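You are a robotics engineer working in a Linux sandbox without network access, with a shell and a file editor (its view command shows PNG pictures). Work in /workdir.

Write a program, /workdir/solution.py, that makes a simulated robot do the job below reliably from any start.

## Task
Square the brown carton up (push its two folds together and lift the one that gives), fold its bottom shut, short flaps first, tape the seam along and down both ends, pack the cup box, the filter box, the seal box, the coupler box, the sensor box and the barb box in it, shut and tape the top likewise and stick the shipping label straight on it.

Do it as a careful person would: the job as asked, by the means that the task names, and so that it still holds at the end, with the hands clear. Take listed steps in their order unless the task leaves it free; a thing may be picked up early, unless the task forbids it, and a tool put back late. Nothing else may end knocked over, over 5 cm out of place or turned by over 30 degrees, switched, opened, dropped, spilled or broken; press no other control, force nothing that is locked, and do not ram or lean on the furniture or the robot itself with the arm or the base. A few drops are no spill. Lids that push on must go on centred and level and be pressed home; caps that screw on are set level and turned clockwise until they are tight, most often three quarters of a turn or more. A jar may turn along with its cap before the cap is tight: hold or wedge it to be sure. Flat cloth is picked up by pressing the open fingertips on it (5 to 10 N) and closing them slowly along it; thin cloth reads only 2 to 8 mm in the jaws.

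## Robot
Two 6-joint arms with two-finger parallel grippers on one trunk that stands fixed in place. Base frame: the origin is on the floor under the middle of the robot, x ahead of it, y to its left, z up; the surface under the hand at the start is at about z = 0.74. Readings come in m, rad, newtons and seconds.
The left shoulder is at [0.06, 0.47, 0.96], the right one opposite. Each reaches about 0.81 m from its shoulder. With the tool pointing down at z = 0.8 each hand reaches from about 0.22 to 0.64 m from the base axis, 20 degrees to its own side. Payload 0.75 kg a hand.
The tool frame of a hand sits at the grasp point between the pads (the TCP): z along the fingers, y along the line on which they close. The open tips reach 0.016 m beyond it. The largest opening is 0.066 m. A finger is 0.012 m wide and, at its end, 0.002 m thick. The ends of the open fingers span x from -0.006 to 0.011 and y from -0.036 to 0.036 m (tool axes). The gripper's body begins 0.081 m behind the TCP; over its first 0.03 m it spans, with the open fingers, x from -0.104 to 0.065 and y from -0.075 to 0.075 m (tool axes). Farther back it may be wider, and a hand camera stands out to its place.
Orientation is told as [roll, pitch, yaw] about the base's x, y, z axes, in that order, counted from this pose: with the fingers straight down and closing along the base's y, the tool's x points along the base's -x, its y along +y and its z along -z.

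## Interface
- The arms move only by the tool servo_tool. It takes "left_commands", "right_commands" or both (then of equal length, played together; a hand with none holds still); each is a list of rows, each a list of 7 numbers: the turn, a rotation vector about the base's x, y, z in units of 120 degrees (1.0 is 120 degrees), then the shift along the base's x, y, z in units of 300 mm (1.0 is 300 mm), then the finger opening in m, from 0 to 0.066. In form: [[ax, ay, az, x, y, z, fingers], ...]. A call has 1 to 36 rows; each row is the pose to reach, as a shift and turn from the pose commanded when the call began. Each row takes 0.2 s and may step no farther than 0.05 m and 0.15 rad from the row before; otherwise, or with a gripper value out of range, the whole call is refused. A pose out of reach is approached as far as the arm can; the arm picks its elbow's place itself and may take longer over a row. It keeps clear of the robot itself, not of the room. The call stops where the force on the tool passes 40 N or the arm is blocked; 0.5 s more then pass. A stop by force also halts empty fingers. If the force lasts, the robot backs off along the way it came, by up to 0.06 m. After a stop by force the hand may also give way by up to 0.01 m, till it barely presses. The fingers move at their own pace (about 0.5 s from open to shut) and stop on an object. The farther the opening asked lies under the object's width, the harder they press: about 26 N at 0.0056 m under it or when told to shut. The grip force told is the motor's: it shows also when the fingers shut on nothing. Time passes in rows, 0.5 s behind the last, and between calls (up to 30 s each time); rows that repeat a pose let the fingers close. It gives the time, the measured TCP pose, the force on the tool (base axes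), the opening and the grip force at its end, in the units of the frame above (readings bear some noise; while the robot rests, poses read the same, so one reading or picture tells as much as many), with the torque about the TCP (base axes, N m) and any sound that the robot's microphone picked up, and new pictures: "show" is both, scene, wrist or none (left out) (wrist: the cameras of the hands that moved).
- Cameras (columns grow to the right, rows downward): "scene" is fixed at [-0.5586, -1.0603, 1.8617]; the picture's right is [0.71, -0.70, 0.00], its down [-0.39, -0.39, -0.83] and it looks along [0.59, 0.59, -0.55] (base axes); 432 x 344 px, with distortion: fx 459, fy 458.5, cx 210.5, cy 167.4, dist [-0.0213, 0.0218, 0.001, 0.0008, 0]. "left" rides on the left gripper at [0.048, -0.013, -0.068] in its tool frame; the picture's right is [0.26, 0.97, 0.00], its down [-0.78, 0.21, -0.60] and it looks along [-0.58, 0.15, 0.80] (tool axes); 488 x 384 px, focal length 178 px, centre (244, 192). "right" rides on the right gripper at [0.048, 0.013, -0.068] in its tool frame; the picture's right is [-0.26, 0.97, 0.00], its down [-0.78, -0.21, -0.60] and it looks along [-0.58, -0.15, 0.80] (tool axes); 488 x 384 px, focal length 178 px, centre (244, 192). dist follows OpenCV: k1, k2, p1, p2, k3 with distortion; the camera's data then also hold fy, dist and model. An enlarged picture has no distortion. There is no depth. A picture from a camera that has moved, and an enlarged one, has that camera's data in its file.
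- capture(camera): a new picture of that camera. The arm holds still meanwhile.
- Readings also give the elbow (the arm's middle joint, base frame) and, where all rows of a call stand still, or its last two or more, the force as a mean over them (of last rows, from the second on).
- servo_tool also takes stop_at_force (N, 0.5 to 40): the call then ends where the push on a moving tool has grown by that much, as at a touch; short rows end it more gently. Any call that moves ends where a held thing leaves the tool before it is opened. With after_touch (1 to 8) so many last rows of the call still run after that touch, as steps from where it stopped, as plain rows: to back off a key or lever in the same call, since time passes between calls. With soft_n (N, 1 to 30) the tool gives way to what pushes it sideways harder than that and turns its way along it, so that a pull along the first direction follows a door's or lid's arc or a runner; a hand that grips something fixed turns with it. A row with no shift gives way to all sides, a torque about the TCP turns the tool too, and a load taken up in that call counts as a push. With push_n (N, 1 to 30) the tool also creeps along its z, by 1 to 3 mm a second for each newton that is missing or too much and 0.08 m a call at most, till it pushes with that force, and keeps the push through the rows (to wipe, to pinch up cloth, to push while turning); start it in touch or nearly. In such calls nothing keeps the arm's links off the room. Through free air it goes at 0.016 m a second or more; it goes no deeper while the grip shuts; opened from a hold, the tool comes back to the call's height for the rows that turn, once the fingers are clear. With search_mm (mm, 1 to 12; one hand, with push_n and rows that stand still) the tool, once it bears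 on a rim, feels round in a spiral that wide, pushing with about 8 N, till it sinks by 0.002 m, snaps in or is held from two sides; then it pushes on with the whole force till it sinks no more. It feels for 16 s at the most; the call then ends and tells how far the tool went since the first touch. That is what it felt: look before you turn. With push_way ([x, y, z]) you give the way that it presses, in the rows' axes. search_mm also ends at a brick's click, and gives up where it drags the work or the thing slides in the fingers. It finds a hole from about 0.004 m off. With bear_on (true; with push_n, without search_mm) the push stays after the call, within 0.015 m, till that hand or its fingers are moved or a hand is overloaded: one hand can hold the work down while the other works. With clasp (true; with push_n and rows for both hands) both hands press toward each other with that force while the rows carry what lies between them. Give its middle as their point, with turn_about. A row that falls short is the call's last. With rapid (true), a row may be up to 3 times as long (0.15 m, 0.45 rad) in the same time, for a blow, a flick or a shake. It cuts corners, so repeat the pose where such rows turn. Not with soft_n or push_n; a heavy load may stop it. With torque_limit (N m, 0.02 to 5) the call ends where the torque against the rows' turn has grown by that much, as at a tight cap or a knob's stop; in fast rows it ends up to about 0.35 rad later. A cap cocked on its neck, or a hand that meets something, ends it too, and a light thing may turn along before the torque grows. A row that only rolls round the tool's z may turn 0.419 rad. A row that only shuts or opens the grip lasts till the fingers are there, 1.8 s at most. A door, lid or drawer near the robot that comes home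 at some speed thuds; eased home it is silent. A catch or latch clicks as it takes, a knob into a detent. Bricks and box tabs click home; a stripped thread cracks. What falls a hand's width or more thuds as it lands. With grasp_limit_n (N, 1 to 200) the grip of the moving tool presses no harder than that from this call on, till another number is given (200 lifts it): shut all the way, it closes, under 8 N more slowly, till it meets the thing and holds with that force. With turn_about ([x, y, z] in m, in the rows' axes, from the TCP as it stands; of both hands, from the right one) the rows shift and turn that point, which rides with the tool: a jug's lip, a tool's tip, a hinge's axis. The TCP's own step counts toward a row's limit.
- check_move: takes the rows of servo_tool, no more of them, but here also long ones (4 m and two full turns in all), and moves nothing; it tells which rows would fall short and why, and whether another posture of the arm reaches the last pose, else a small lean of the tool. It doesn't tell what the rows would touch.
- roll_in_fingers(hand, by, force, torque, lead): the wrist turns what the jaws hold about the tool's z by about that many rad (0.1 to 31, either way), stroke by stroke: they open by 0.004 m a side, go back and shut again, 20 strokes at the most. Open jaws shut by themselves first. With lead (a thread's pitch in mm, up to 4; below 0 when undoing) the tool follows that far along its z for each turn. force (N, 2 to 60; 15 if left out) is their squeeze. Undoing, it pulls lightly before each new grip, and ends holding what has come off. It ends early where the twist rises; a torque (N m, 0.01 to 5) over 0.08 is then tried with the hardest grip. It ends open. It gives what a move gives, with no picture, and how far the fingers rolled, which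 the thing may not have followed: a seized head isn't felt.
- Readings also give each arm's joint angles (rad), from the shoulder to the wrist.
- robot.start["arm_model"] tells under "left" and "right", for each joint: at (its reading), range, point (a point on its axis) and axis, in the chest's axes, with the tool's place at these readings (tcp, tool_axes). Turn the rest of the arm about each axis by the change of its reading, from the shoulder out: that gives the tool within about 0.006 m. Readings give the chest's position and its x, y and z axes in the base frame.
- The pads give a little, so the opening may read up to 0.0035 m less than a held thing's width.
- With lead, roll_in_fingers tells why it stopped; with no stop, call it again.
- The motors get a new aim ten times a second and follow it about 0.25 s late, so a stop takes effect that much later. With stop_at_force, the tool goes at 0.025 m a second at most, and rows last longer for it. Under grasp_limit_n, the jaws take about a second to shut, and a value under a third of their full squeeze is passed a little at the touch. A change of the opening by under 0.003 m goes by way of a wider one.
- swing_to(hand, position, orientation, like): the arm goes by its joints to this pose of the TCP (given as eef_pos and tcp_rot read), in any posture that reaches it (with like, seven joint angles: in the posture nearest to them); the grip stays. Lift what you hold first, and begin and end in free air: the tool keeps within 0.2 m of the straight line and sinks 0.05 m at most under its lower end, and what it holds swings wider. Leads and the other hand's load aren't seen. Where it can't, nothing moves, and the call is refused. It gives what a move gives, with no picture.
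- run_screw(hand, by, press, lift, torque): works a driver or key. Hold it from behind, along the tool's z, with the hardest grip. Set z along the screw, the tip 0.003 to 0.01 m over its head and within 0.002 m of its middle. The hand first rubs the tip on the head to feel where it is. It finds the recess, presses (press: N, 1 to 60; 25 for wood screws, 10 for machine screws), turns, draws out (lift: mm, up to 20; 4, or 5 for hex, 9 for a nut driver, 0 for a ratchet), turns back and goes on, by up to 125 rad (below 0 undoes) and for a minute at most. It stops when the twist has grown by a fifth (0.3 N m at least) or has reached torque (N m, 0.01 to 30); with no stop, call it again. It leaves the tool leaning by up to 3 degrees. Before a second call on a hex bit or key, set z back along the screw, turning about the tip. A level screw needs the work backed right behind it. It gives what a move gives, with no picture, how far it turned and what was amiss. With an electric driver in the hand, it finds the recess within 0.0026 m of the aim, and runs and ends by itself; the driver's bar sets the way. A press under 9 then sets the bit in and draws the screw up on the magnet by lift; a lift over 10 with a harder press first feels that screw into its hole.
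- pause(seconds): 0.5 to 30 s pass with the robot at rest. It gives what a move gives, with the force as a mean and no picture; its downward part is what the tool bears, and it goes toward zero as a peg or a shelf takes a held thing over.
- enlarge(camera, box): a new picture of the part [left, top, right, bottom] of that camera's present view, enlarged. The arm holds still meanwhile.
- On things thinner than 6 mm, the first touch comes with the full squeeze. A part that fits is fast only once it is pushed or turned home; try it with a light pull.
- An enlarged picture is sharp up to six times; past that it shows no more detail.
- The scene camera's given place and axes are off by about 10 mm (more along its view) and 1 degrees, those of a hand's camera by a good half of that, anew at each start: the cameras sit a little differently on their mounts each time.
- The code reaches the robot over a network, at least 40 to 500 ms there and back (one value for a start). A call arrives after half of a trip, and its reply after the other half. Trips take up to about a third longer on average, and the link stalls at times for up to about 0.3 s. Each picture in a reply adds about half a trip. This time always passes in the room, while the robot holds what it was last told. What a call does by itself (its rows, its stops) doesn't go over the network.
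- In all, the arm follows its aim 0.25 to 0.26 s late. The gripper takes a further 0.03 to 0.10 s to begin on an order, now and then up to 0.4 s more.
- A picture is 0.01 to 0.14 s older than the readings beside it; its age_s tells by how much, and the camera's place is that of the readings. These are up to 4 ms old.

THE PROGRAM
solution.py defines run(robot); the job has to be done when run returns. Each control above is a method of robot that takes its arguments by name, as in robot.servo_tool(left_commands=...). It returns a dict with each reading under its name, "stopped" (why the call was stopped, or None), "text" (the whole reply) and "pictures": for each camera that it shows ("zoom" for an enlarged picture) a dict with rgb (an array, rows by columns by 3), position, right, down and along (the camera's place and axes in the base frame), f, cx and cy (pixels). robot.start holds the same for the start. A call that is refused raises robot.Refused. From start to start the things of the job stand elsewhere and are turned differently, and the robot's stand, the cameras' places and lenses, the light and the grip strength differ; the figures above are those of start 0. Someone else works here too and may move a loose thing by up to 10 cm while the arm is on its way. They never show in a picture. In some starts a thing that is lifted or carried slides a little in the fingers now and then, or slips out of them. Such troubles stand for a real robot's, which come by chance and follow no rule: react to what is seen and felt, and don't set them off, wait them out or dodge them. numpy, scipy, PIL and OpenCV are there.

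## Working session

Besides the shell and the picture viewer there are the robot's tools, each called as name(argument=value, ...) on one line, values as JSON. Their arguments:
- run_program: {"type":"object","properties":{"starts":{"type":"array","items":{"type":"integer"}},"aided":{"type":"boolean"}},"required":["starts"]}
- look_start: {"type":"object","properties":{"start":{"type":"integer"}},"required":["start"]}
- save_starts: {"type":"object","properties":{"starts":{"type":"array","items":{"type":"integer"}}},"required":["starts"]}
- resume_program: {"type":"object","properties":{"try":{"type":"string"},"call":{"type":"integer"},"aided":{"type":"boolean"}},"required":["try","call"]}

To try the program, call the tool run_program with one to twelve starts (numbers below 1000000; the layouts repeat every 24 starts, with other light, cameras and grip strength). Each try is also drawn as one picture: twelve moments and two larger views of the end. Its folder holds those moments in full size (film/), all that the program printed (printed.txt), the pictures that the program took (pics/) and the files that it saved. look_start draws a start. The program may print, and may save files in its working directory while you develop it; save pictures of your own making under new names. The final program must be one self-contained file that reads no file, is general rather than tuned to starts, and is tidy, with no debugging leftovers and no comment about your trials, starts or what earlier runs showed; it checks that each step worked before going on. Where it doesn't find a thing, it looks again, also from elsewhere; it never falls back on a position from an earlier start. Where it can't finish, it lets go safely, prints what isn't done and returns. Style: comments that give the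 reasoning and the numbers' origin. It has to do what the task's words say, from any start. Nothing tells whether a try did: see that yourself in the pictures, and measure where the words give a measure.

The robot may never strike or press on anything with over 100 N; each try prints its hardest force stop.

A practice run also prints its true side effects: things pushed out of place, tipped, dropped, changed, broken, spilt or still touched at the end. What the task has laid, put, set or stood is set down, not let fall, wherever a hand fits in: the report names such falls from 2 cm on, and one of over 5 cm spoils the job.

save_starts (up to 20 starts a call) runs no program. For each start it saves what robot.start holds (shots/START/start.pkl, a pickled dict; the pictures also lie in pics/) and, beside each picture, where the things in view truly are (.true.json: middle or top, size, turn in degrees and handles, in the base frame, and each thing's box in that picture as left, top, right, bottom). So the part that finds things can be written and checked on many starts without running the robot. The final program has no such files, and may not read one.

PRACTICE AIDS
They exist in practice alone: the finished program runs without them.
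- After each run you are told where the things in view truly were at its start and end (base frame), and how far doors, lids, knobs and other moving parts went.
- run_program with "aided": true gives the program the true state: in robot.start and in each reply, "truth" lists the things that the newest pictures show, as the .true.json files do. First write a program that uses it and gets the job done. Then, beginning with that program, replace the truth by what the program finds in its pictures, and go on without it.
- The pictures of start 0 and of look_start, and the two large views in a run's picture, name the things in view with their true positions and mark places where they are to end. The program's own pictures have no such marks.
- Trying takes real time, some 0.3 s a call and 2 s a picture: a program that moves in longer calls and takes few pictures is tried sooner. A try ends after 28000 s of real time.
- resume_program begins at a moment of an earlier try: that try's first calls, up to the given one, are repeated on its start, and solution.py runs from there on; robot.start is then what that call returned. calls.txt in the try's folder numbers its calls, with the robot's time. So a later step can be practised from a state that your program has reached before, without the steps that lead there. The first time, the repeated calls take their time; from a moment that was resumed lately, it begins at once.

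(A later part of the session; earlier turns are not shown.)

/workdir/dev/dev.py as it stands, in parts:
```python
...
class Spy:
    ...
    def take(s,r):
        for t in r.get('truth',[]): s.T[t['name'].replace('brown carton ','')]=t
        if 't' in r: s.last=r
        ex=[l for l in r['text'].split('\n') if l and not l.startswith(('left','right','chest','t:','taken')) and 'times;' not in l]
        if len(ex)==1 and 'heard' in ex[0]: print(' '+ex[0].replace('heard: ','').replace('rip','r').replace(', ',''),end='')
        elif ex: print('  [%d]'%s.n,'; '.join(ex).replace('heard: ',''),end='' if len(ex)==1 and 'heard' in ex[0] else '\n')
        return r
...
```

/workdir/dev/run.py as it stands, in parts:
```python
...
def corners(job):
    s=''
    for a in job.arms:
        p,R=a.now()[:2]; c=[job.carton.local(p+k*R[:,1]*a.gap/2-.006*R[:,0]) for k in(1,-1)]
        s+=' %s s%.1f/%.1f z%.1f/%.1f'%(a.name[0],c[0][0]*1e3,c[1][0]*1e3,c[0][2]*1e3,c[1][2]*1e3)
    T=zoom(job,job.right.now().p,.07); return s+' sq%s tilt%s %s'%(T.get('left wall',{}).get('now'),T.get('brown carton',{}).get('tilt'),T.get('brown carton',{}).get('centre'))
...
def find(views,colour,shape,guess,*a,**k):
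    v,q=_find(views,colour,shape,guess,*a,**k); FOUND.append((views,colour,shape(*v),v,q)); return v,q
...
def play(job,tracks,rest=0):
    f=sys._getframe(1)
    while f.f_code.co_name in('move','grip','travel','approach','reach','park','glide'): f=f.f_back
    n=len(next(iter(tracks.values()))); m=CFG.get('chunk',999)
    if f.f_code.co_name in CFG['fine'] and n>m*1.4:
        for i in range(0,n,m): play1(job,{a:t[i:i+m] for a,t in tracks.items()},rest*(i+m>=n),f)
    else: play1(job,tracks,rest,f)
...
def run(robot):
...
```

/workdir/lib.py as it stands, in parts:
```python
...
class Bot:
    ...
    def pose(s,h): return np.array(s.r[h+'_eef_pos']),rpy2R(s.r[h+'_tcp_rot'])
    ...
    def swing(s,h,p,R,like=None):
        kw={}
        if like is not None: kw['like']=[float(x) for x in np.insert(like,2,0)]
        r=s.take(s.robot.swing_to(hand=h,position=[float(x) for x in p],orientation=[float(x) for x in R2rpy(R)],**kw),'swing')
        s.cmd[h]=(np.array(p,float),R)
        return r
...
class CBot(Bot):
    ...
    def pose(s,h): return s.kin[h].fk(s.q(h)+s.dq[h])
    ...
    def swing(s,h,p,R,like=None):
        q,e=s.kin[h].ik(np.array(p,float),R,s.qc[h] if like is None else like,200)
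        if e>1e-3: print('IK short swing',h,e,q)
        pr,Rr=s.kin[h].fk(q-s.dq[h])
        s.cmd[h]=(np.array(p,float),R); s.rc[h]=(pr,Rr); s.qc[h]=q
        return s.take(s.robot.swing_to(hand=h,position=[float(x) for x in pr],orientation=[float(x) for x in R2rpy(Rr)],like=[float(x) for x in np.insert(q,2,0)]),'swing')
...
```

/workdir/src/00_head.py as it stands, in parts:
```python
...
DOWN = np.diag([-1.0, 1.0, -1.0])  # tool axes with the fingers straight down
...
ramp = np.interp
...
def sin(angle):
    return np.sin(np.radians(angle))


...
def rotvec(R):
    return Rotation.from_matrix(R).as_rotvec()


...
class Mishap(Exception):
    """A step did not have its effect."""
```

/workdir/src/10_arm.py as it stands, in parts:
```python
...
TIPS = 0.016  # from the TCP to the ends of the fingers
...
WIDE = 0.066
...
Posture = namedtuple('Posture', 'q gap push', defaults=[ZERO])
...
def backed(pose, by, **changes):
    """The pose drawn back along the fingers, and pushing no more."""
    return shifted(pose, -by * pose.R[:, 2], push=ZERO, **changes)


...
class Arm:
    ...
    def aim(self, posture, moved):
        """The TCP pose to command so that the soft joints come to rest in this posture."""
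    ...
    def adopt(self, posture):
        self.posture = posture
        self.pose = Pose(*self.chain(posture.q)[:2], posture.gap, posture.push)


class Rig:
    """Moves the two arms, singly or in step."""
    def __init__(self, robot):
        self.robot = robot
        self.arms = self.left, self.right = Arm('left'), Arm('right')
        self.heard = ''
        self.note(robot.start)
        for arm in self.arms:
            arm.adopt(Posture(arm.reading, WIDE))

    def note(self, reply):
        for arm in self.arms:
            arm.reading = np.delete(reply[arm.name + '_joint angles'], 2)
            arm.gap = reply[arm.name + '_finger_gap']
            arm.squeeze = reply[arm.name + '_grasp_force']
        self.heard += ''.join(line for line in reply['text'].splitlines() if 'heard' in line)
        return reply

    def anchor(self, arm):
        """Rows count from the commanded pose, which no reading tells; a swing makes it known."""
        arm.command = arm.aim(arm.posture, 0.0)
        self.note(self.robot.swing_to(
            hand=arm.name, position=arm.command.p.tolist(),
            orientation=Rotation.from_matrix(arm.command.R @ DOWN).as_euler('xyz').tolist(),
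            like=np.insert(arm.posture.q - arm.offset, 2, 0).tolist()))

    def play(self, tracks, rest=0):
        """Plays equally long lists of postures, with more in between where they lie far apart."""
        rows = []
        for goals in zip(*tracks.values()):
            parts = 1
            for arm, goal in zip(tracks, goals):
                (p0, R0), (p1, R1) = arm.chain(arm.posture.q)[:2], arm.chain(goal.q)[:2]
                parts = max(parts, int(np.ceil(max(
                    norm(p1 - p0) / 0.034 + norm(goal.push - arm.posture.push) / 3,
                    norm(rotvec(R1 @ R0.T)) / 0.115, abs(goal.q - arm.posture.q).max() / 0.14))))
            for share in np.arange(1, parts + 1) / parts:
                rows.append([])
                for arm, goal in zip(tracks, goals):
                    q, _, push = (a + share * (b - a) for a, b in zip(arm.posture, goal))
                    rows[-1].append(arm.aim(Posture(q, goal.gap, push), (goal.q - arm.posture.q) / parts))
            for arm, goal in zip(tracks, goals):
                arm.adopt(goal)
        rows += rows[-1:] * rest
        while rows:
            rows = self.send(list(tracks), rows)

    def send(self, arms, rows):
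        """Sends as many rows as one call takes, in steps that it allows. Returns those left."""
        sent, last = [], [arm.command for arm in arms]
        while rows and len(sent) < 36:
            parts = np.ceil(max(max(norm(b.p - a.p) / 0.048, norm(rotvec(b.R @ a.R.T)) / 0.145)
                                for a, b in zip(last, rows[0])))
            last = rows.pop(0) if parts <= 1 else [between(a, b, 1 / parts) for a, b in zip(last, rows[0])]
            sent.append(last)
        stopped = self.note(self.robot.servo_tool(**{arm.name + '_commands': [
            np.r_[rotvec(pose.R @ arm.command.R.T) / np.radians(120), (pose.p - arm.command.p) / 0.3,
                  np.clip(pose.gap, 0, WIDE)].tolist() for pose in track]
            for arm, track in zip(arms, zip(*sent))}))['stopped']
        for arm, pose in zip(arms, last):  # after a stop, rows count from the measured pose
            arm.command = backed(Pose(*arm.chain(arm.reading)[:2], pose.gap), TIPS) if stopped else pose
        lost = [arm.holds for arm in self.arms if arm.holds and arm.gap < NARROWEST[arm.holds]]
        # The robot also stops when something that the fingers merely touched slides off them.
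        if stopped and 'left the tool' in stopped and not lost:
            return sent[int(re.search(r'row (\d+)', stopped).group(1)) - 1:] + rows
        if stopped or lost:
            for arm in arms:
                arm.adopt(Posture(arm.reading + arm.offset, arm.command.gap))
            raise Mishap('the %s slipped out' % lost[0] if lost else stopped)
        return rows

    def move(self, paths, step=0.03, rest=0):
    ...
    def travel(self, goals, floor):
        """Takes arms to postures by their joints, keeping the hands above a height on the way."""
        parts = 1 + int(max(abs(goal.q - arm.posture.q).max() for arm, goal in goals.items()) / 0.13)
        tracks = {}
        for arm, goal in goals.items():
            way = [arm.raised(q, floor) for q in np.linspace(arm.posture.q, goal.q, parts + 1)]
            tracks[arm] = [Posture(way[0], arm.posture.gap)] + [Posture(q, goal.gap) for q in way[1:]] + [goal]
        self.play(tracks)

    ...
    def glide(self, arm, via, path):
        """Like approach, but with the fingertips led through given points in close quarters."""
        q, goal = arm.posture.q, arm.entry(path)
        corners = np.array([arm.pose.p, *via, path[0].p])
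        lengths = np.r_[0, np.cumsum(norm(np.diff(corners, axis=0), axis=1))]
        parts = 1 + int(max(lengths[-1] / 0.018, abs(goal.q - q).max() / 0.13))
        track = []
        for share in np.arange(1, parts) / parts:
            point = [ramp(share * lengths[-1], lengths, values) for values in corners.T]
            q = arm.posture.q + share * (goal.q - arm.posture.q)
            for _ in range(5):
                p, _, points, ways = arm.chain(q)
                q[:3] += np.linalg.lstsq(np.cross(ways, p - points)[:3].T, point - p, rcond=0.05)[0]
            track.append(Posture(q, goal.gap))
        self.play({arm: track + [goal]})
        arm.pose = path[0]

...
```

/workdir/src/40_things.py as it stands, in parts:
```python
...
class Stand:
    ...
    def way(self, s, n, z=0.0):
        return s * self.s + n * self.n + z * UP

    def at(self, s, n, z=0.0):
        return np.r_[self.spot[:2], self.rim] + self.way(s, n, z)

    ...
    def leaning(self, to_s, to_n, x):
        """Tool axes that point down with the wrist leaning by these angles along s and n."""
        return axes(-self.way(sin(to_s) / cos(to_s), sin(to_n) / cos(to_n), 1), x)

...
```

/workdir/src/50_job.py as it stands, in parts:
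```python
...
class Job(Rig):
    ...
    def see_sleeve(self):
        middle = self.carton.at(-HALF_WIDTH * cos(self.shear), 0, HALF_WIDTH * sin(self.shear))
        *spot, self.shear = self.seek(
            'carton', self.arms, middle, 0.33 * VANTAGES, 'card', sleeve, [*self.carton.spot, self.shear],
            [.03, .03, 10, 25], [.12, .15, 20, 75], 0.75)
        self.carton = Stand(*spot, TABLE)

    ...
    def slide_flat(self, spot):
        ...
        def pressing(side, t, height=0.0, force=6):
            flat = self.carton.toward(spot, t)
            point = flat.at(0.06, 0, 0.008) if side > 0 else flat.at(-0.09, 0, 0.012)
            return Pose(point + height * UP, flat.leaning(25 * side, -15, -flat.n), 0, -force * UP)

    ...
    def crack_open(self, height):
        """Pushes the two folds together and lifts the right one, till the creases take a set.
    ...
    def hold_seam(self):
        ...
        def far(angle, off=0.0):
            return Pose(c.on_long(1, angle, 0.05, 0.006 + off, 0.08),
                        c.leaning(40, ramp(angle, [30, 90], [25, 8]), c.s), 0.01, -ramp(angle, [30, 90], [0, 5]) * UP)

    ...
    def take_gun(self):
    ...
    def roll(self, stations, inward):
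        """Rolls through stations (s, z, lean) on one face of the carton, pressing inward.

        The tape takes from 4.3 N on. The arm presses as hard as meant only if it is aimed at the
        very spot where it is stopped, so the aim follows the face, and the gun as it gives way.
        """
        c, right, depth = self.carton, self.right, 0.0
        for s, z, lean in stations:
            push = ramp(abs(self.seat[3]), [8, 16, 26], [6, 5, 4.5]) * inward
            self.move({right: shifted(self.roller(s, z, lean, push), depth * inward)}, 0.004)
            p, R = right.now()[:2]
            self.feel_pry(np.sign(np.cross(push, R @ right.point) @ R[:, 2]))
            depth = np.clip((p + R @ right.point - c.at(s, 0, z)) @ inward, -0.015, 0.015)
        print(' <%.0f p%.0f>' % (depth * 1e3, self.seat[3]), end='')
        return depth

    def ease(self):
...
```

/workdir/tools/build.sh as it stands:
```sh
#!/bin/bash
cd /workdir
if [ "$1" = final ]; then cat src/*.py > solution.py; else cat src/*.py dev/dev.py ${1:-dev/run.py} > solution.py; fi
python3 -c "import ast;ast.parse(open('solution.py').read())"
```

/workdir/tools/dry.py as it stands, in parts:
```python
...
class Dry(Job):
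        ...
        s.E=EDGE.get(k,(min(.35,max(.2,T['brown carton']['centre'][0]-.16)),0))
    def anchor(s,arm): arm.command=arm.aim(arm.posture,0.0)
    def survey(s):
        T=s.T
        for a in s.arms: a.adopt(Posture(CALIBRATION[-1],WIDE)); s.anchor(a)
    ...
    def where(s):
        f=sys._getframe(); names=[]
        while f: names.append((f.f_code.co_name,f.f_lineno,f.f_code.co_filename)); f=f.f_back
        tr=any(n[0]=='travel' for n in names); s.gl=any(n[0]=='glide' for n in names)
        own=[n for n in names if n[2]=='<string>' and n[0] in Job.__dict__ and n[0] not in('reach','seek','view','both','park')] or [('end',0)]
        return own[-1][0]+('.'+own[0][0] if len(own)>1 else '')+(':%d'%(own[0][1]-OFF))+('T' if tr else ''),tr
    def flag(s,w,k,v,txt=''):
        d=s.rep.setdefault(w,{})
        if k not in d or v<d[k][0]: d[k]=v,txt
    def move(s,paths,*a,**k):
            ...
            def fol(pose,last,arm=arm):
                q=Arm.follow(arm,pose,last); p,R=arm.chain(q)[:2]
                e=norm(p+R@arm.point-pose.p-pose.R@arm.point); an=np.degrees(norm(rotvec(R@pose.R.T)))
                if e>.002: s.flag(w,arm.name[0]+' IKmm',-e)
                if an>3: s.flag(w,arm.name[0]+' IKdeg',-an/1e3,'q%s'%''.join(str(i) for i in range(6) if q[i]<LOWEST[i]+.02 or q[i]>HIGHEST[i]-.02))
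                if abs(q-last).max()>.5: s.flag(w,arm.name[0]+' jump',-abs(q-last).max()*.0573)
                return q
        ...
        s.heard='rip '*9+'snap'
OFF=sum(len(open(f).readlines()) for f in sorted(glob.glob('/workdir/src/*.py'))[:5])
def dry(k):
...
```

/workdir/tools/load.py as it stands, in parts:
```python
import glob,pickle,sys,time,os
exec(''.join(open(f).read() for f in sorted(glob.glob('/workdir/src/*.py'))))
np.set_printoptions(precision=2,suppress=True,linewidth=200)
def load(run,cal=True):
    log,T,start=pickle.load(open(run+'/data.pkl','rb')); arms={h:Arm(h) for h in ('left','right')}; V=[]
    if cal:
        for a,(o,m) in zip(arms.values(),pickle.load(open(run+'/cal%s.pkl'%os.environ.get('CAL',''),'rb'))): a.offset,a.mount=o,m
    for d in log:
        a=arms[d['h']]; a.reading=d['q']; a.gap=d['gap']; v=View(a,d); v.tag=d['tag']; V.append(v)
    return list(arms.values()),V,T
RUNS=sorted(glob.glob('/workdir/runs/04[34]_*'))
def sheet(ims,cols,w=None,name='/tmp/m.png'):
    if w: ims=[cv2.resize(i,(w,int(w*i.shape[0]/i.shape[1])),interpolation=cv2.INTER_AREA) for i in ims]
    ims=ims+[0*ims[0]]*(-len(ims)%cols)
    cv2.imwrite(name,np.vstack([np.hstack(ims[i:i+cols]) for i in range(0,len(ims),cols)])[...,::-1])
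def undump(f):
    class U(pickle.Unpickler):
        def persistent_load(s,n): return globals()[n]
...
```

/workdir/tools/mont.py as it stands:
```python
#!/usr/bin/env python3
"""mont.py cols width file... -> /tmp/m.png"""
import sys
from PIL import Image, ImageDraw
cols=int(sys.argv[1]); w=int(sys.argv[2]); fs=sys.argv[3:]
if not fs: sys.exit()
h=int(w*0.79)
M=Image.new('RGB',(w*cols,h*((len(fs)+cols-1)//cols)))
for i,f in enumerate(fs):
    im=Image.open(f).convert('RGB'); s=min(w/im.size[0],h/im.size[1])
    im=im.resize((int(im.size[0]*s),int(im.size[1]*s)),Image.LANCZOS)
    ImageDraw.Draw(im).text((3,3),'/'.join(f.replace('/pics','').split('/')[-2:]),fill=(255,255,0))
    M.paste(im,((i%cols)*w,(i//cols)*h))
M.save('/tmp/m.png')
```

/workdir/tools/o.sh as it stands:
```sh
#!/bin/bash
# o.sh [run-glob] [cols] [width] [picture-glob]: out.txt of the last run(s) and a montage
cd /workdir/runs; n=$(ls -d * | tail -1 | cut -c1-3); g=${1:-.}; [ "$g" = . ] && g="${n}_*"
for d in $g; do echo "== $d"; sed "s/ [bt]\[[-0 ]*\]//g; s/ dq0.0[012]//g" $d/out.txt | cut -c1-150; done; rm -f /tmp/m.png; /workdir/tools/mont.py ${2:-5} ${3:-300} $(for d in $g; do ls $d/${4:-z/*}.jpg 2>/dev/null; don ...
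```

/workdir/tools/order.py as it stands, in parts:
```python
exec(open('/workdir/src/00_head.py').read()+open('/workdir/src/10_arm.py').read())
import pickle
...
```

```bash
cd /workdir && python3 - <<'E'
p='dev/dev.py'; s=open(p).read()
s=s.replace("""not l.startswith(('left','right','chest','t:','taken')) and 'times;' not in l]""","""not l.startswith(('left_','right_','chest','t:','taken')) and 'times;' not in l]""")
open(p,'w').write(s)
E
cat > dev/cfg.py <<'E'
plan='''
job.travel0=job.travel
def tr(goals,floor):
    job.travel0(goals,floor)
    if job.right.holds: print(job.robot.last['text'],job.robot.last.keys()); raise SystemExit
job.travel=tr
job.take_gun()
'''
E
tools/build.sh
```

```text
(no output)
```

resume_program(try="067_start9", call=213, aided=true)

```text
start 9: the program ran to its end; ended at 499 s after 9 calls; force stops 0; side effects: carton back bottom is still touched; carton front bottom is still touched; tape gun is still touched; picture: runs/068_start9/film.png
truly, at the start (base frame, m): brown carton middle [0.418, 0.127, 0.742], turned -89.0 degrees; cup box middle [0.605, 0.436, 0.765], turned 126.0 degrees; brown carton inside top [0.376, 0.126, 0.823], turned -89.0 degrees; filter box middle [0.553, 0.517, 0.765], turned 119.0 degrees; seal box middle [0.538, 0.393, 0.765], turned 121.0 degrees; coupler box middle [0.486, 0.473, 0.765], turned 128.0 degrees; sensor box middle [0.471, 0.349, 0.765], turned 127.0 degrees; barb box middle [0.419, 0.429, 0.765], turned 120.0 degrees; shipping label middle [0.504, -0.39, 0.815], turned -84.0 degrees; brown carton back bottom flap middle [0.332, -0.034, 0.751], turned to 0.0 degrees (shut 90.0, open 0.0); brown carton front bottom flap middle [0.329, 0.126, 0.742],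 turned to 0.0 degrees (shut 90.0, open 0.0); brown carton left bottom flap middle [0.333, 0.156, 0.748], turned to 0.0 degrees (shut 90.0, open 0.0); brown carton back wall middle [0.421, -0.033, 0.751], turned to 178.0 degrees (shut 90.0, open 0.0); parts board middle [0.519, 0.437, 0.744], turned 123.0 degrees; brown carton left wall middle [0.418, 0.157, 0.748], turned to 2.0 degrees (shut 90.0, open 0.0); brown carton back top flap middle [0.509, -0.032, 0.751], turned to 0.0 degrees (shut 90.0, open 0.0)
truly, at the end (base frame, m): brown carton middle [0.346, -0.051, 0.869], turned -31.0 degrees; cup box middle [0.605, 0.436, 0.765], turned 126.0 degrees; brown carton inside top [0.388, 0.02, 0.911], turned -31.0 degrees; filter box middle [0.553, 0.517, 0.765], turned 119.0 degrees; seal box middle [0.538, 0.393, 0.765], turned 121.0 degrees; coupler box middle [0.486, 0.473, 0.765], turned 128.0 degrees; sensor box middle [0.471, 0.349, 0.765], turned 127.0 degrees; barb box middle [0.419, 0.429, 0.765], turned 120.0 degrees; shipping label middle [0.504, -0.39, 0.815], turned -84.0 degrees; brown carton left bottom flap middle [0.328, 0.054, 0.913], turned to 90.0 degrees (shut 90.0, open 0.0); red tape gun middle [0.621, -0.473, 1.064], turned -94.0 degrees; brown carton left wall middle [0.293, 0.076, 0.869], turned to 88.3 degrees (shut 90.0, open 0.0); brown carton back bottom flap middle [0.412, 0.053, 0.917], turned to 90.3 degrees (shut 90.0, open 0.0); brown carton front bottom flap middle [0.367, -0.016, 0.917], turned to 90.3 degrees (shut 90.0, open 0.0); brown carton back wall middle [0.433, 0.088, 0.869], turned to 91.7 degrees (shut 90.0, open 0.0); brown carton left top flap middle [0.293, 0.076, 0.784], turned to -0.0 degrees (shut 90.0, open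 0.0)
truly, parts that move: brown carton back bottom flap turns from 90 (shut) to 0 (open) degrees: 0 at the start, 0 to 90.3 on the way, 90.3 at the end; brown carton front bottom flap turns from 90 (shut) to 0 (open) degrees: 0 at the start, 0 to 90.3 on the way, 90.3 at the end; brown carton left bottom flap turns from 90 (shut) to 0 (open) degrees: 0 at the start, -0.6 to 90.7 on the way, 90 at the end; brown carton back wall turns from 90 (shut) to 0 (open) degrees: 178 at the start, 45 to 178 on the way, 91.7 at the end; brown carton left wall turns from 90 (shut) to 0 (open) degrees: 2 at the start, 2 to 135 on the way, 88.3 at the end; brown carton back top flap turns from 90 (shut) to 0 (open) degrees: 0 at the start, -2.1 to 1 on the way, -2.1 at the end; brown carton left top flap turns from 90 (shut) to 0 (open) degrees: 0 at the start, 0 to 0 on the way, -0 at the end; brown carton front top flap turns from 90 (shut) to 0 (open) degrees: 0 at the start, -1.5 to 0.1 on the way, -1.5 at the end
```

```bash
cd /workdir && cat runs/068_start9/out.txt | grep -v "^left_\|^chest"
```

```text
resumed 213 dt -0.6 dq 0.000
  [214] right joints allow a turn about the tool's z of: [2.094, -3.84]
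  [216] right joints allow a turn about the tool's z of: [4.363, -1.571]
  [217] right joints allow a turn about the tool's z of: [5.585, -0.524]
  [218] right joints allow a turn about the tool's z of: [5.585, -0.524]
  [219] right joints allow a turn about the tool's z of: [5.585, -0.524]
  [220] right joints allow a turn about the tool's z of: [5.76, -0.175]
  [221] right joints allow a turn about the tool's z of: [5.76, -0.175]
  [222] right hand out of reach, approached as far as the arm can: row 19 (row 19: the arm can't take that pose from this posture; short by 0.012 m and 0.052 rad); right joints allow a turn about the tool's z of: [6.109, -2.443]
t: 498.8
right_eef_pos: [0.6075, -0.4424, 1.0686]
right_tcp_rot: [-1.154, -0.384, 1.476]
right_contact_force: [5.5, 0.3, -4.2]
right_wrist_torque: [0.3, 0.09, 0.13]
right_finger_gap: 0.0215
right_grasp_force: 32.5
right_joint angles: [0.04, 0.084, 0.0, 1.864, 1.223, 0.028, -2.391]
right_elbow: [0.1463, -0.4646, 1.2536]
right hand out of reach, approached as far as the arm can: row 19 (row 19: the arm can't take that pose from this posture; short by 0.012 m and 0.052 rad)
right joints allow a turn about the tool's z of: [6.109, -2.443]
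real 31s
```

```bash
cd /workdir
sed -i "s/and 'times;' not in l\]/and 'times;' not in l and 'joints allow' not in l]/" dev/dev.py
grep -h -B1 "^ r.*<\|^ <" runs/067_start{3,4,10,12,13,14,1}/out.txt | sed 's/seat/S/g; s/ p0.0 true/ true/g' | cut -c1-150 | grep -v "^--"; sed -n '/slipped out\./,/check_tape/p' runs/067_start1/out.txt | cut -c1-150;  sed -n '1,/stand_up/p' runs/067_start9/out.txt | cut -c1-150; grep -h -o "closer.*\[" runs/067_*/out.txt | cut -c1-80
```

```text
   S -0 -4 d-0.2 true -8 2 d1.4 p0.1 q0.81
 r r r <4 p-7> r r r rr <1 p0> <2 p0> r r rrr r <1 p-0> r r r <8 p5> snap   S 2 -2 d-1.0 true -4 1 d-1.2 p0.6 q0.83
   S -6 -3 d0.2 true -3 8 d0.0 p-0.3 q0.89
 r <3 p-4> r r r rr <-2 p0> <-0 p0> r r rr rr <-1 p-0> r r r <3 p0> snap   S -6 -3 d-0.2 true -4 6 d-0.9 p0.3 q0.90
   S -0 -4 d-0.2 true -5 7 d1.1 p-0.5 q0.81
 r <3 p-9> snap <-0 p1>!! run_tape: no tape came off the roll
   S -1 -3 d0.0 true -5 8 d1.1 p-0.4 q0.82
 r r <6 p-6> r r rr rr <-0 p0> <0 p0> r r rrr r <-1 p-0> r r r <4 p0> snap   S 1 -3 d-0.5 true -3 6 d-0.4 p0.7 q0.87
   S -5 -4 d0.5 true -7 -7 d1.3 p0.4 q0.87
 r r r <-0 p-12> r r r rr <-3 p0> r <-0 p1> r rrr r <-3 p-0> r r <2 p15> snap   S -0 -0 d0.8 p0.4 true -3 -7 d0.2 p3.0 q0.93
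   S -3 1 d3.5 true -4 -1 d4.0 p-0.3 q0.87
 r r <-2 p-19> r r r rr <-5 p0> r <-1 p2> r rr rr <-2 p-0> r    [181] roll:572 r 12 -5 1 dq0.02 g25
 r r r <-3 p18> snap   S 5 -1 d2.5 true 4 -2 d2.9 p0.1 q0.91
   S -3 -4 d0.2 true -7 5 d1.6 p0.2 q0.86
 r r <5 p-8> r    [166] roll:572 r 21 -20 -6 dq0.04 g22
    [168] roll:572 r 9 -7 -7 dq0.02 g25
 <7 p12> rrr    [169] roll:572 r 8 3 15 dq0.02 g22
 <1 p0> r rr rr rr <0 p-0> r r r <6 p4> snap   S -0 -6 d-1.5 true -3 2 d-1.0 p1.2 q0.90
   S -3 -1 d0.5 true -5 -7 d1.3 p0.9 q0.89
 r r r <3 p-4> r r rr rr <2 p0> <3 p0> r rr rr r <2 p-0> r r r <7 p0> snap   S -3 2 d1.0 true -4 -6 d0.3 p1.4 q0.90
   S 1 10 d11.0 true -1 3 d11.5 p0.9 q0.87
 r r r <6 p-2> r r r rr <4 p0> <3 p0> r r rrr r <2 p-0> r r r <5 p0> snap   S 3 8 d-3.0 true 2 2 d10.6 p1.4 q0.92
Trying to shut and tape the bottom: the tape gun slipped out.
[218] 621s hold_seam C 340 -70 869 y-33 t90
   see tape gun: 435 -248 [-38.] q0.17 0.86 err 11 3 2°
[229] 666s take_gun C 339 -72 869 y-33 t90 GUN -2 2 d11 p0
   seat 1 10 d11.0 p0.0 true -1 3 d11.5 p0.9 q0.87
 r r r <6 p-2> r r r rr <4 p0> <3 p0> r r rrr r <2 p-0> r r r <5 p0> snap   seat 3 8 d-3.0 p0.0 true 2 2 d10.6 p1.4 q0.92
[270] 784s run_tape C 342 -69 869 y-33 t90 GUN 1 2 d11 p1
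[278] 811s put_gun_back
   tape [23 23 24 24 25 25 25 23 23 21 19 20] 1.0
   tape [31 32 31 31 30 29 29 29 29 21 20 21] 0.96
[287] 835s check_tape
[50] 99s survey C 418 127 742 y-89 t0 sq2
    [56] slide_flat:189 r 12 -7 -2 dq0.02 g0
[58] 123s slide_flat C 394 143 742 y-87 t0 b[0 -0 0 0]
    [73] arc:228 l -7 -14 1 dq0.04 g40 r -13 18 0 dq0.04 g40
    [74] arc:228 l -7 -14 2 dq0.04 g40 r -12 18 1 dq0.04 g40
   closer 8 43.0    [75] arc:228 r -7 12 1 dq0.03 g40
[77] 158s crack_open C 393 128 742 y-87 t0 b[0 -0 - 0]
    [92] arc:228 l -6 -14 2 dq0.04 g40 r -12 18 1 dq0.04 g40
    [93] arc:228 l -6 -13 2 dq0.04 g40 r -13 18 1 dq0.04 g40
   closer 8 42.2    [94] arc:228 r -7 11 1 dq0.03 g40
[96] 196s crack_open C 393 114 742 y-86 t0
    [110] arc:228 l -5 -12 2 dq0.03 g40 r -11 19 0 dq0.04 g40
    [111] arc:228 l -7 -14 2 dq0.04 g40 r -12 19 1 dq0.05 g40
    [112] arc:228 l -7 -14 1 dq0.04 g40 r -12 18 0 dq0.04 g40
   closer 8 10.1    [114] arc:228 l -5 -12 4 dq0.03 g40 r -10 15 1 dq0.04 g40
[116] 240s crack_open C 394 103 742 y-86 t0
Trying to square the carton up: the carton is not square.
[131] 270s slide_flat C 387 141 742 y-86 t0
   closer 8 7.3[151] 313s crack_open C 388 143 742 y-87 t0 b[0 -0 0 -] sq16
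    [157] open_sleeve:284 l 12 9 5 dq0.03 g1 r 9 -12 1 dq0.03 g42
[161] 348s open_sleeve C 395 38 742 y-86 t0 b[- -0 - 0]
[174] 374s stand_up C 308 83 869 y-88 t90 b[-0 -0 - 0] t[-0 -0 - -] sq
closer 8 8.4[78] 197s crack_open C 402 138 742 y-86 t0 b[
closer 8 7.4[78] 193s crack_open C 371 118 742 y-87 t0 b[
closer 8 8.5[78] 163s crack_open C 402 112 742 y-88 t0 b[
closer 8 8.1[78] 174s crack_open C 400 13 742 y-83 t0 b[0 -0 - -] t[
closer 8 8.3[78] 184s crack_open C 406 138 742 y-88 t0 b[
closer 8 8.1[78] 183s crack_open C 417 152 742 y-88 t0 b[
closer 8 7.6[78] 190s crack_open C 451 100 742 y-89 t0 b[
closer 8 7.9[78] 159s crack_open C 414 115 742 y-91 t0 b[
closer 8 44.3    [
closer 8 10.2[97] 215s crack_open C 407 128 742 y-87 t0 b[
closer 8 43.0    [
closer 8 42.2    [
closer 8 10.1    [
closer 8 7.3[151] 313s crack_open C 388 143 742 y-87 t0 b[
```

```bash
cd /workdir && python3 - <<'E'
p='src/10_arm.py'; s=open(p).read()
s=s.replace("""        while rows:
            rows = self.send(list(tracks), rows)
""","""        while rows:
            rows = self.send(list(tracks), rows)
        if any(abs(arm.reading + arm.offset - arm.posture.q).max() > 0.7 for arm in tracks):
            self.give_up(tracks, 'an arm has taken another posture than meant')

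    def give_up(self, arms, reason):
        for arm in arms:
            arm.adopt(Posture(arm.reading + arm.offset, arm.command.gap))
        raise Mishap(reason)
""")
old=s[s.index("        stopped = self.note(self.robot.servo_tool("):s.index("        for arm, pose in zip(arms, last):")]
s=s.replace(old,"""        reply = self.note(self.robot.servo_tool(**{arm.name + '_commands': [
            np.r_[rotvec(pose.R @ arm.command.R.T) / np.radians(120), (pose.p - arm.command.p) / 0.3,
                  np.clip(pose.gap, 0, WIDE)].tolist() for pose in track]
            for arm, track in zip(arms, zip(*sent))}))
        stopped = reply['stopped'] or 'out of reach' in reply['text'] and 'a pose was out of reach'
""")
s=s.replace("""            for arm in arms:
                arm.adopt(Posture(arm.reading + arm.offset, arm.command.gap))
            raise Mishap('the %s slipped out' % lost[0] if lost else stopped)
        return rows
""","""            self.give_up(arms, 'the %s slipped out' % lost[0] if lost else stopped)
        return rows

    def fly(self, tracks):
        \"\"\"Like play, through free air. Rows cannot steer a straight wrist, so there the arms swing.\"\"\"
        while any(tracks.values()):
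            bends = [min(abs(posture.q[4] - arm.offset[4]) for arm, posture in zip(tracks, row))
                     for row in zip(*([arm.posture] + track for arm, track in tracks.items()))]
            count = np.argmax(np.r_[bends, 0] < 0.12) - 1
            if count > 0:
                self.play({arm: track[:count] for arm, track in tracks.items()})
            else:
                count = 4
                for arm, track in tracks.items():
                    arm.adopt(track[:count][-1])
                    self.anchor(arm)
            tracks = {arm: track[count:] for arm, track in tracks.items()}
""")
s=s.replace("""[Posture(q, goal.gap) for q in way[1:]] + [goal]
        self.play(tracks)""","""[Posture(q, goal.gap) for q in way[1:]] + [goal]
        self.fly(tracks)""")
s=s.replace("        self.play({arm: track + [goal]})","        self.fly({arm: track + [goal]})")
old=s[s.index("        arm.command = arm.aim(arm.posture, 0.0)\n"):s.index("    def play(")]
s=s.replace(old,"""        command = arm.aim(arm.posture, 0.0)
        try:
            self.note(self.robot.swing_to(
                hand=arm.name, position=command.p.tolist(),
                orientation=Rotation.from_matrix(command.R @ DOWN).as_euler('xyz').tolist(),
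                like=np.insert(arm.posture.q - arm.offset, 2, 0).tolist()))
        except self.robot.Refused as refusal:
            self.give_up([arm], refusal)
        arm.command = command

""")
s=s.replace("""            arm.adopt(Posture(arm.reading, WIDE))
""","""            arm.adopt(Posture(arm.reading, WIDE))
            arm.command = backed(arm.pose, TIPS)
""")
open(p,'w').write(s)
p='tools/dry.py'; s=open(p).read()
s=s.replace("    def anchor(s,arm): arm.command=arm.aim(arm.posture,0.0)","""    def anchor(s,arm):
        if s.edge is not None: s.flag(s.where()[0],arm.name[0]+' SWING',-abs(arm.posture.q-arm.reading)[3]*.0573)
        arm.command=arm.aim(arm.posture,0.0); arm.reading=arm.posture.q""")
s=s.replace("                if abs(q-last).max()>.5:","                if abs(q[4])<.15: s.flag(w,arm.name[0]+' STRAIGHT',-abs(np.sin(q[3]))/10,'dq4 %.2f'%abs(q-last)[3])\n                if abs(q-last).max()>.5:")
s=s.replace("OFF=sum(","def find(views,colour,shape,guess,*a): return np.array(guess,float),1\nimport builtins; _p=print\ndef print(*a,**k):\n    if not str(a[0]).startswith(' '): _p(*a,**k)\nOFF=sum(")
open(p,'w').write(s)
p='dev/run.py'; s=open(p).read()
s=s.replace("'park','glide')","'park','glide','fly')")
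open(p,'w').write(s)
E
time python3 tools/dry.py SWING STRAIGHT | sed 's/ | [lr] \(table\|platform\|carton\|boxes\|board\|gun\|IK[a-z]*\|poster\|feeder\)[^|]*//g' | cut -c1-170
```

```text
square_up.slide_flat:188  l STRAIGHT -18 dq4 0.01 @20 x3
square_up.slide_flat:189  l STRAIGHT -86 dq4 0.09 @0 x3
turn_over.carry:312T  l SWING -27  @5 x20 | r SWING -26  @5 x20
stand_up.carry:312T  l SWING -25  @13 x2 | r SWING -11  @8 x2
fold_long_flaps:448  l SWING -27  @9 x20
hold_seam:479  l SWING -19  @0 x20
take_gun:509T  r SWING -8  @11 x20
put_gun_back:545T  r SWING -8  @11 x20
stick_label.take_label:725T  r SWING -14  @1 x2
stick_label.lay_label:736T  r SWING -7  @11 x18
stick_label.press_label:752T  r SWING -17  @8 x20
spread_flaps.see_carton:87T  l SWING -30  @19 x20 | r SWING -30  @13 x20
bring_to_gun.see_carton:87T  l SWING -22  @8 x2 | r SWING -14  @8 x2
^fold_short_flaps:417T  l SWING -23  @8 x1 | r SWING -9  @8 x1
^fold_long_flaps:448  l SWING -14  @0 x19
^fold_long_flaps:454  r SWING -8  @23 x20
^fold_long_flaps:456  r STRAIGHT -0 dq4 0.00 @19 x20
^hold_seam:479  l SWING -7  @8 x7
^hold_seam:481  l STRAIGHT -100 dq4 0.07 @7 x16
^hold_seam:484  l STRAIGHT -76 dq4 0.01 @14 x3
^take_gun:509T  r SWING -8  @11 x20
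^put_gun_back:545T  r SWING -8  @11 x20
^run_tape:608  l SWING -28  @8 x1
20 layouts, time 1108.0
real	1m48.982s
user	3m16.060s
sys	0m0.450s
```

```bash
cd /workdir && python3 - <<'E'
p='src/50_job.py'; s=open(p).read()
s=s.replace("flat.leaning(25 * side, -15, -flat.n)","flat.leaning(20 * side - 5, -12, -flat.n)")
s=s.replace("c.leaning(40, ramp(angle, [30, 90], [25, 8]), c.s), 0.01","c.leaning(25, ramp(angle, [30, 90], [25, 8]), c.s), 0.01")
s=s.replace("""            depth = np.clip((p + R @ right.point - c.at(s, 0, z)) @ inward, -0.015, 0.015)
        print(' <%.0f p%.0f>' % (depth * 1e3, self.seat[3]), end='')
""","""            depth = np.clip((p + R @ right.point - c.at(s, 0, z)) @ inward, -0.015, 0.015)
            print(' <%.0f p%.0f F%.1f>' % (depth * 1e3, self.seat[3], -inward @ self.robot.last['right_contact_force']), end='')
        print()
""")
open(p,'w').write(s)
E
python3 - <<'E'
exec(open('/workdir/tools/load.py').read())
for s in (9,7):
    fs=sorted(glob.glob('states/067_start%d_*.pkl'%s),key=lambda f:int(f.split('_')[-1][:-4]))
    for f in fs[1:7 if s==9 else 4]:
        d,n,T,t,q=undump(f); print(s,n,d['carton'].spot*[1e3,1e3,1],[float(round(1e3*(a.shoulder[2]-.96),1)) for a in d['arms']],T['red tape gun']['centre'])
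E
cat > dev/cfg.py <<'E'
plan='job.see_sleeve(); job.crack_open(.007)'
fine=('crack_open','arc','feel_table'); chunk=99; probe='corners(job)'
E
tools/build.sh
```

```text
9 58 [413.46 128.87  90.91] [0.0, 0.0] [0.45, -0.21, 0.769]
9 77 [389.5  145.12  92.8 ] [3.3, -1.7] [0.453, -0.214, 0.769]
9 96 [387.9  130.36  93.54] [3.6, -1.1] [0.459, -0.223, 0.769]
9 116 [387.33 117.42  94.27] [3.4, -1.4] [0.466, -0.232, 0.769]
9 131 [388.7  105.56  93.67] [3.4, -1.4] [0.466, -0.232, 0.769]
9 151 [382.   142.54  93.74] [3.3, 4.2] [0.466, -0.232, 0.769]
7 58 [483.48 135.67  87.97] [0.0, 0.0] [0.462, -0.221, 0.769]
7 77 [413.08 146.13  91.62] [-0.3, -3.8] [0.462, -0.222, 0.769]
7 97 [409.76 132.78  93.01] [-0.3, -5.4] [0.467, -0.228, 0.769]
```

resume_program(try="067_start9", call=58, aided=true)

```text
start 9: the program ran to its end; ended at 161 s after 34 calls; force stops 0; side effects: none; picture: runs/069_start9/film.png
truly, at the start (base frame, m): brown carton middle [0.418, 0.127, 0.742], turned -89.0 degrees; cup box middle [0.605, 0.436, 0.765], turned 126.0 degrees; brown carton inside top [0.376, 0.126, 0.823], turned -89.0 degrees; filter box middle [0.553, 0.517, 0.765], turned 119.0 degrees; seal box middle [0.538, 0.393, 0.765], turned 121.0 degrees; coupler box middle [0.486, 0.473, 0.765], turned 128.0 degrees; sensor box middle [0.471, 0.349, 0.765], turned 127.0 degrees; barb box middle [0.419, 0.429, 0.765], turned 120.0 degrees; shipping label middle [0.504, -0.39, 0.815], turned -84.0 degrees; brown carton back bottom flap middle [0.332, -0.034, 0.751], turned to 0.0 degrees (shut 90.0, open 0.0); brown carton front bottom flap middle [0.329, 0.126, 0.742], turned to 0.0 degrees (shut 90.0, open 0.0); brown carton left bottom flap middle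 [0.333, 0.156, 0.748], turned to 0.0 degrees (shut 90.0, open 0.0); brown carton back wall middle [0.421, -0.033, 0.751], turned to 178.0 degrees (shut 90.0, open 0.0); parts board middle [0.519, 0.437, 0.744], turned 123.0 degrees; brown carton left wall middle [0.418, 0.157, 0.748], turned to 2.0 degrees (shut 90.0, open 0.0); brown carton back top flap middle [0.509, -0.032, 0.751], turned to 0.0 degrees (shut 90.0, open 0.0)
truly, at the end (base frame, m): brown carton middle [0.393, 0.129, 0.742], turned -87.0 degrees; cup box middle [0.605, 0.436, 0.765], turned 126.0 degrees; brown carton inside top [0.351, 0.126, 0.823], turned -87.0 degrees; filter box middle [0.553, 0.517, 0.765], turned 119.0 degrees; seal box middle [0.538, 0.393, 0.765], turned 121.0 degrees; coupler box middle [0.486, 0.473, 0.765], turned 128.0 degrees; sensor box middle [0.471, 0.349, 0.765], turned 127.0 degrees; barb box middle [0.419, 0.429, 0.765], turned 120.0 degrees; shipping label middle [0.504, -0.39, 0.815], turned -84.0 degrees; red tape gun middle [0.452, -0.213, 0.769], turned -5.0 degrees; brown carton right wall middle [0.403, -0.061, 0.745], turned to 2.0 degrees (shut 90.0, open 0.0); brown carton left wall middle [0.392, 0.159, 0.748], turned to 2.0 degrees (shut 90.0, open 0.0); brown carton back wall middle [0.401, -0.031, 0.751], turned to 178.0 degrees (shut 90.0, open 0.0); brown carton right bottom flap middle [0.318, -0.065, 0.745], turned to -0.0 degrees (shut 90.0, open 0.0); brown carton right top flap middle [0.488, -0.057, 0.745], turned to -0.0 degrees (shut 90.0, open 0.0); brown carton left bottom flap middle [0.307, 0.154, 0.748], turned to 0.0 degrees (shut 90.0, open 0.0)
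truly, parts that move: brown carton back bottom flap turns from 90 (shut) to 0 (open) degrees: 0 at the start, 0 to 0 on the way, 0 at the end; brown carton front bottom flap turns from 90 (shut) to 0 (open) degrees: 0 at the start, 0 to 0.1 on the way, 0.1 at the end; brown carton left bottom flap turns from 90 (shut) to 0 (open) degrees: 0 at the start, 0 to 0 on the way, 0 at the end; brown carton back wall turns from 90 (shut) to 0 (open) degrees: 178 at the start, 178 to 178 on the way, 178 at the end; brown carton left wall turns from 90 (shut) to 0 (open) degrees: 2 at the start, 2 to 2 on the way, 2 at the end; brown carton back top flap turns from 90 (shut) to 0 (open) degrees: 0 at the start, 0 to 0 on the way, 0 at the end; brown carton left top flap turns from 90 (shut) to 0 (open) degrees: 0 at the start, 0 to 0 on the way, 0 at the end; brown carton front top flap turns from 90 (shut) to 0 (open) degrees: 0 at the start, 0 to 0 on the way, 0 at the end
```

```bash
cd /workdir && tools/o.sh . 5 300 'z/0[789]*'
```

```text
== 069_start9
resumed 58 dt -0.1 dq 0.003
    [63] crack_open:232 l s124.8/124.8 z72.6/72.4 r s-283.7/-283.4 z77.0/77.1 sq2.0 tilt0 [0.394, 0.143, 0.742]
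    [65] crack_open:233 l s123.9/124.0 z8.7/8.6 r s-281.8/-281.6 z12.3/12.5 sq2.0 tilt0 [0.394, 0.143, 0.742]
    [67] feel_table:295 l s124.9/124.9 z0.0/0.1 r s-278.7/-278.1 z5.4/5.8 sq2.0 tilt0 [0.394, 0.143, 0.742]
    [69] crack_open:237 l s125.4/125.5 z13.1/13.1 r s-284.1/-283.8 z4.3/4.2 sq2.0 tilt0 [0.394, 0.143, 0.742]
    [71] crack_open:237 l s123.7/123.7 z12.8/12.9 r s-282.8/-282.9 z4.9/4.8 sq2.0 tilt0 [0.394, 0.143, 0.742]
    [73] crack_open:237 l s120.3/120.2 z12.2/12.3 r s-278.3/-278.2 z8.9/8.9 sq2.0 tilt0 [0.394, 0.143, 0.742]
    [75] crack_open:237 l s117.7/117.7 z10.5/10.6 r s-276.3/-276.2 z6.7/6.8 sq2.0 tilt0 [0.394, 0.143, 0.742]
    [77] crack_open:237 l s114.3/114.3 z9.6/9.7 r s-272.3/-272.3 z7.4/7.6 sq2.0 tilt0 [0.394, 0.143, 0.742]
    [79] crack_open:237 l s110.7/110.8 z9.3/9.3 r s-270.1/-270.1 z6.1/6.2 sq2.0 tilt0 [0.394, 0.143, 0.742]
    [81] crack_open:239 l s108.3/108.4 z2.4/2.8 r s-266.9/-267.0 z6.0/6.1 sq2.0 tilt0 [0.395, 0.146, 0.742]
    [83] arc:228 l s106.8/106.8 z3.3/3.5 r s-266.6/-266.3 z6.9/7.0 sq2.0 tilt0 [0.395, 0.146, 0.742]
    [85] arc:228 l s91.7/92.6 z5.0/5.2 r s-239.8/-238.3 z52.5/52.5 sq2.0 tilt0 [0.393, 0.129, 0.742]
    [87] arc:228 l s91.0/92.1 z5.6/5.8 r s-233.2/-231.9 z70.5/70.8 sq2.0 tilt0 [0.393, 0.129, 0.742]
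   closer 8 43.3    [89] arc:228 l s100.5/101.1 z3.1/3.3 r s-252.8/-252.0 z20.2/20.5 sq2.0 tilt0 [0.393, 0.129, 0.742]
    [91] crack_open:253 l s130.2/130.4 z65.5/65.7 r s-291.4/-291.4 z74.9/74.6 sq2.0 tilt0 [0.393, 0.129, 0.742]
[92] 161s crack_open C 393 129 742 y-87 t0 sq2
real 29s
```

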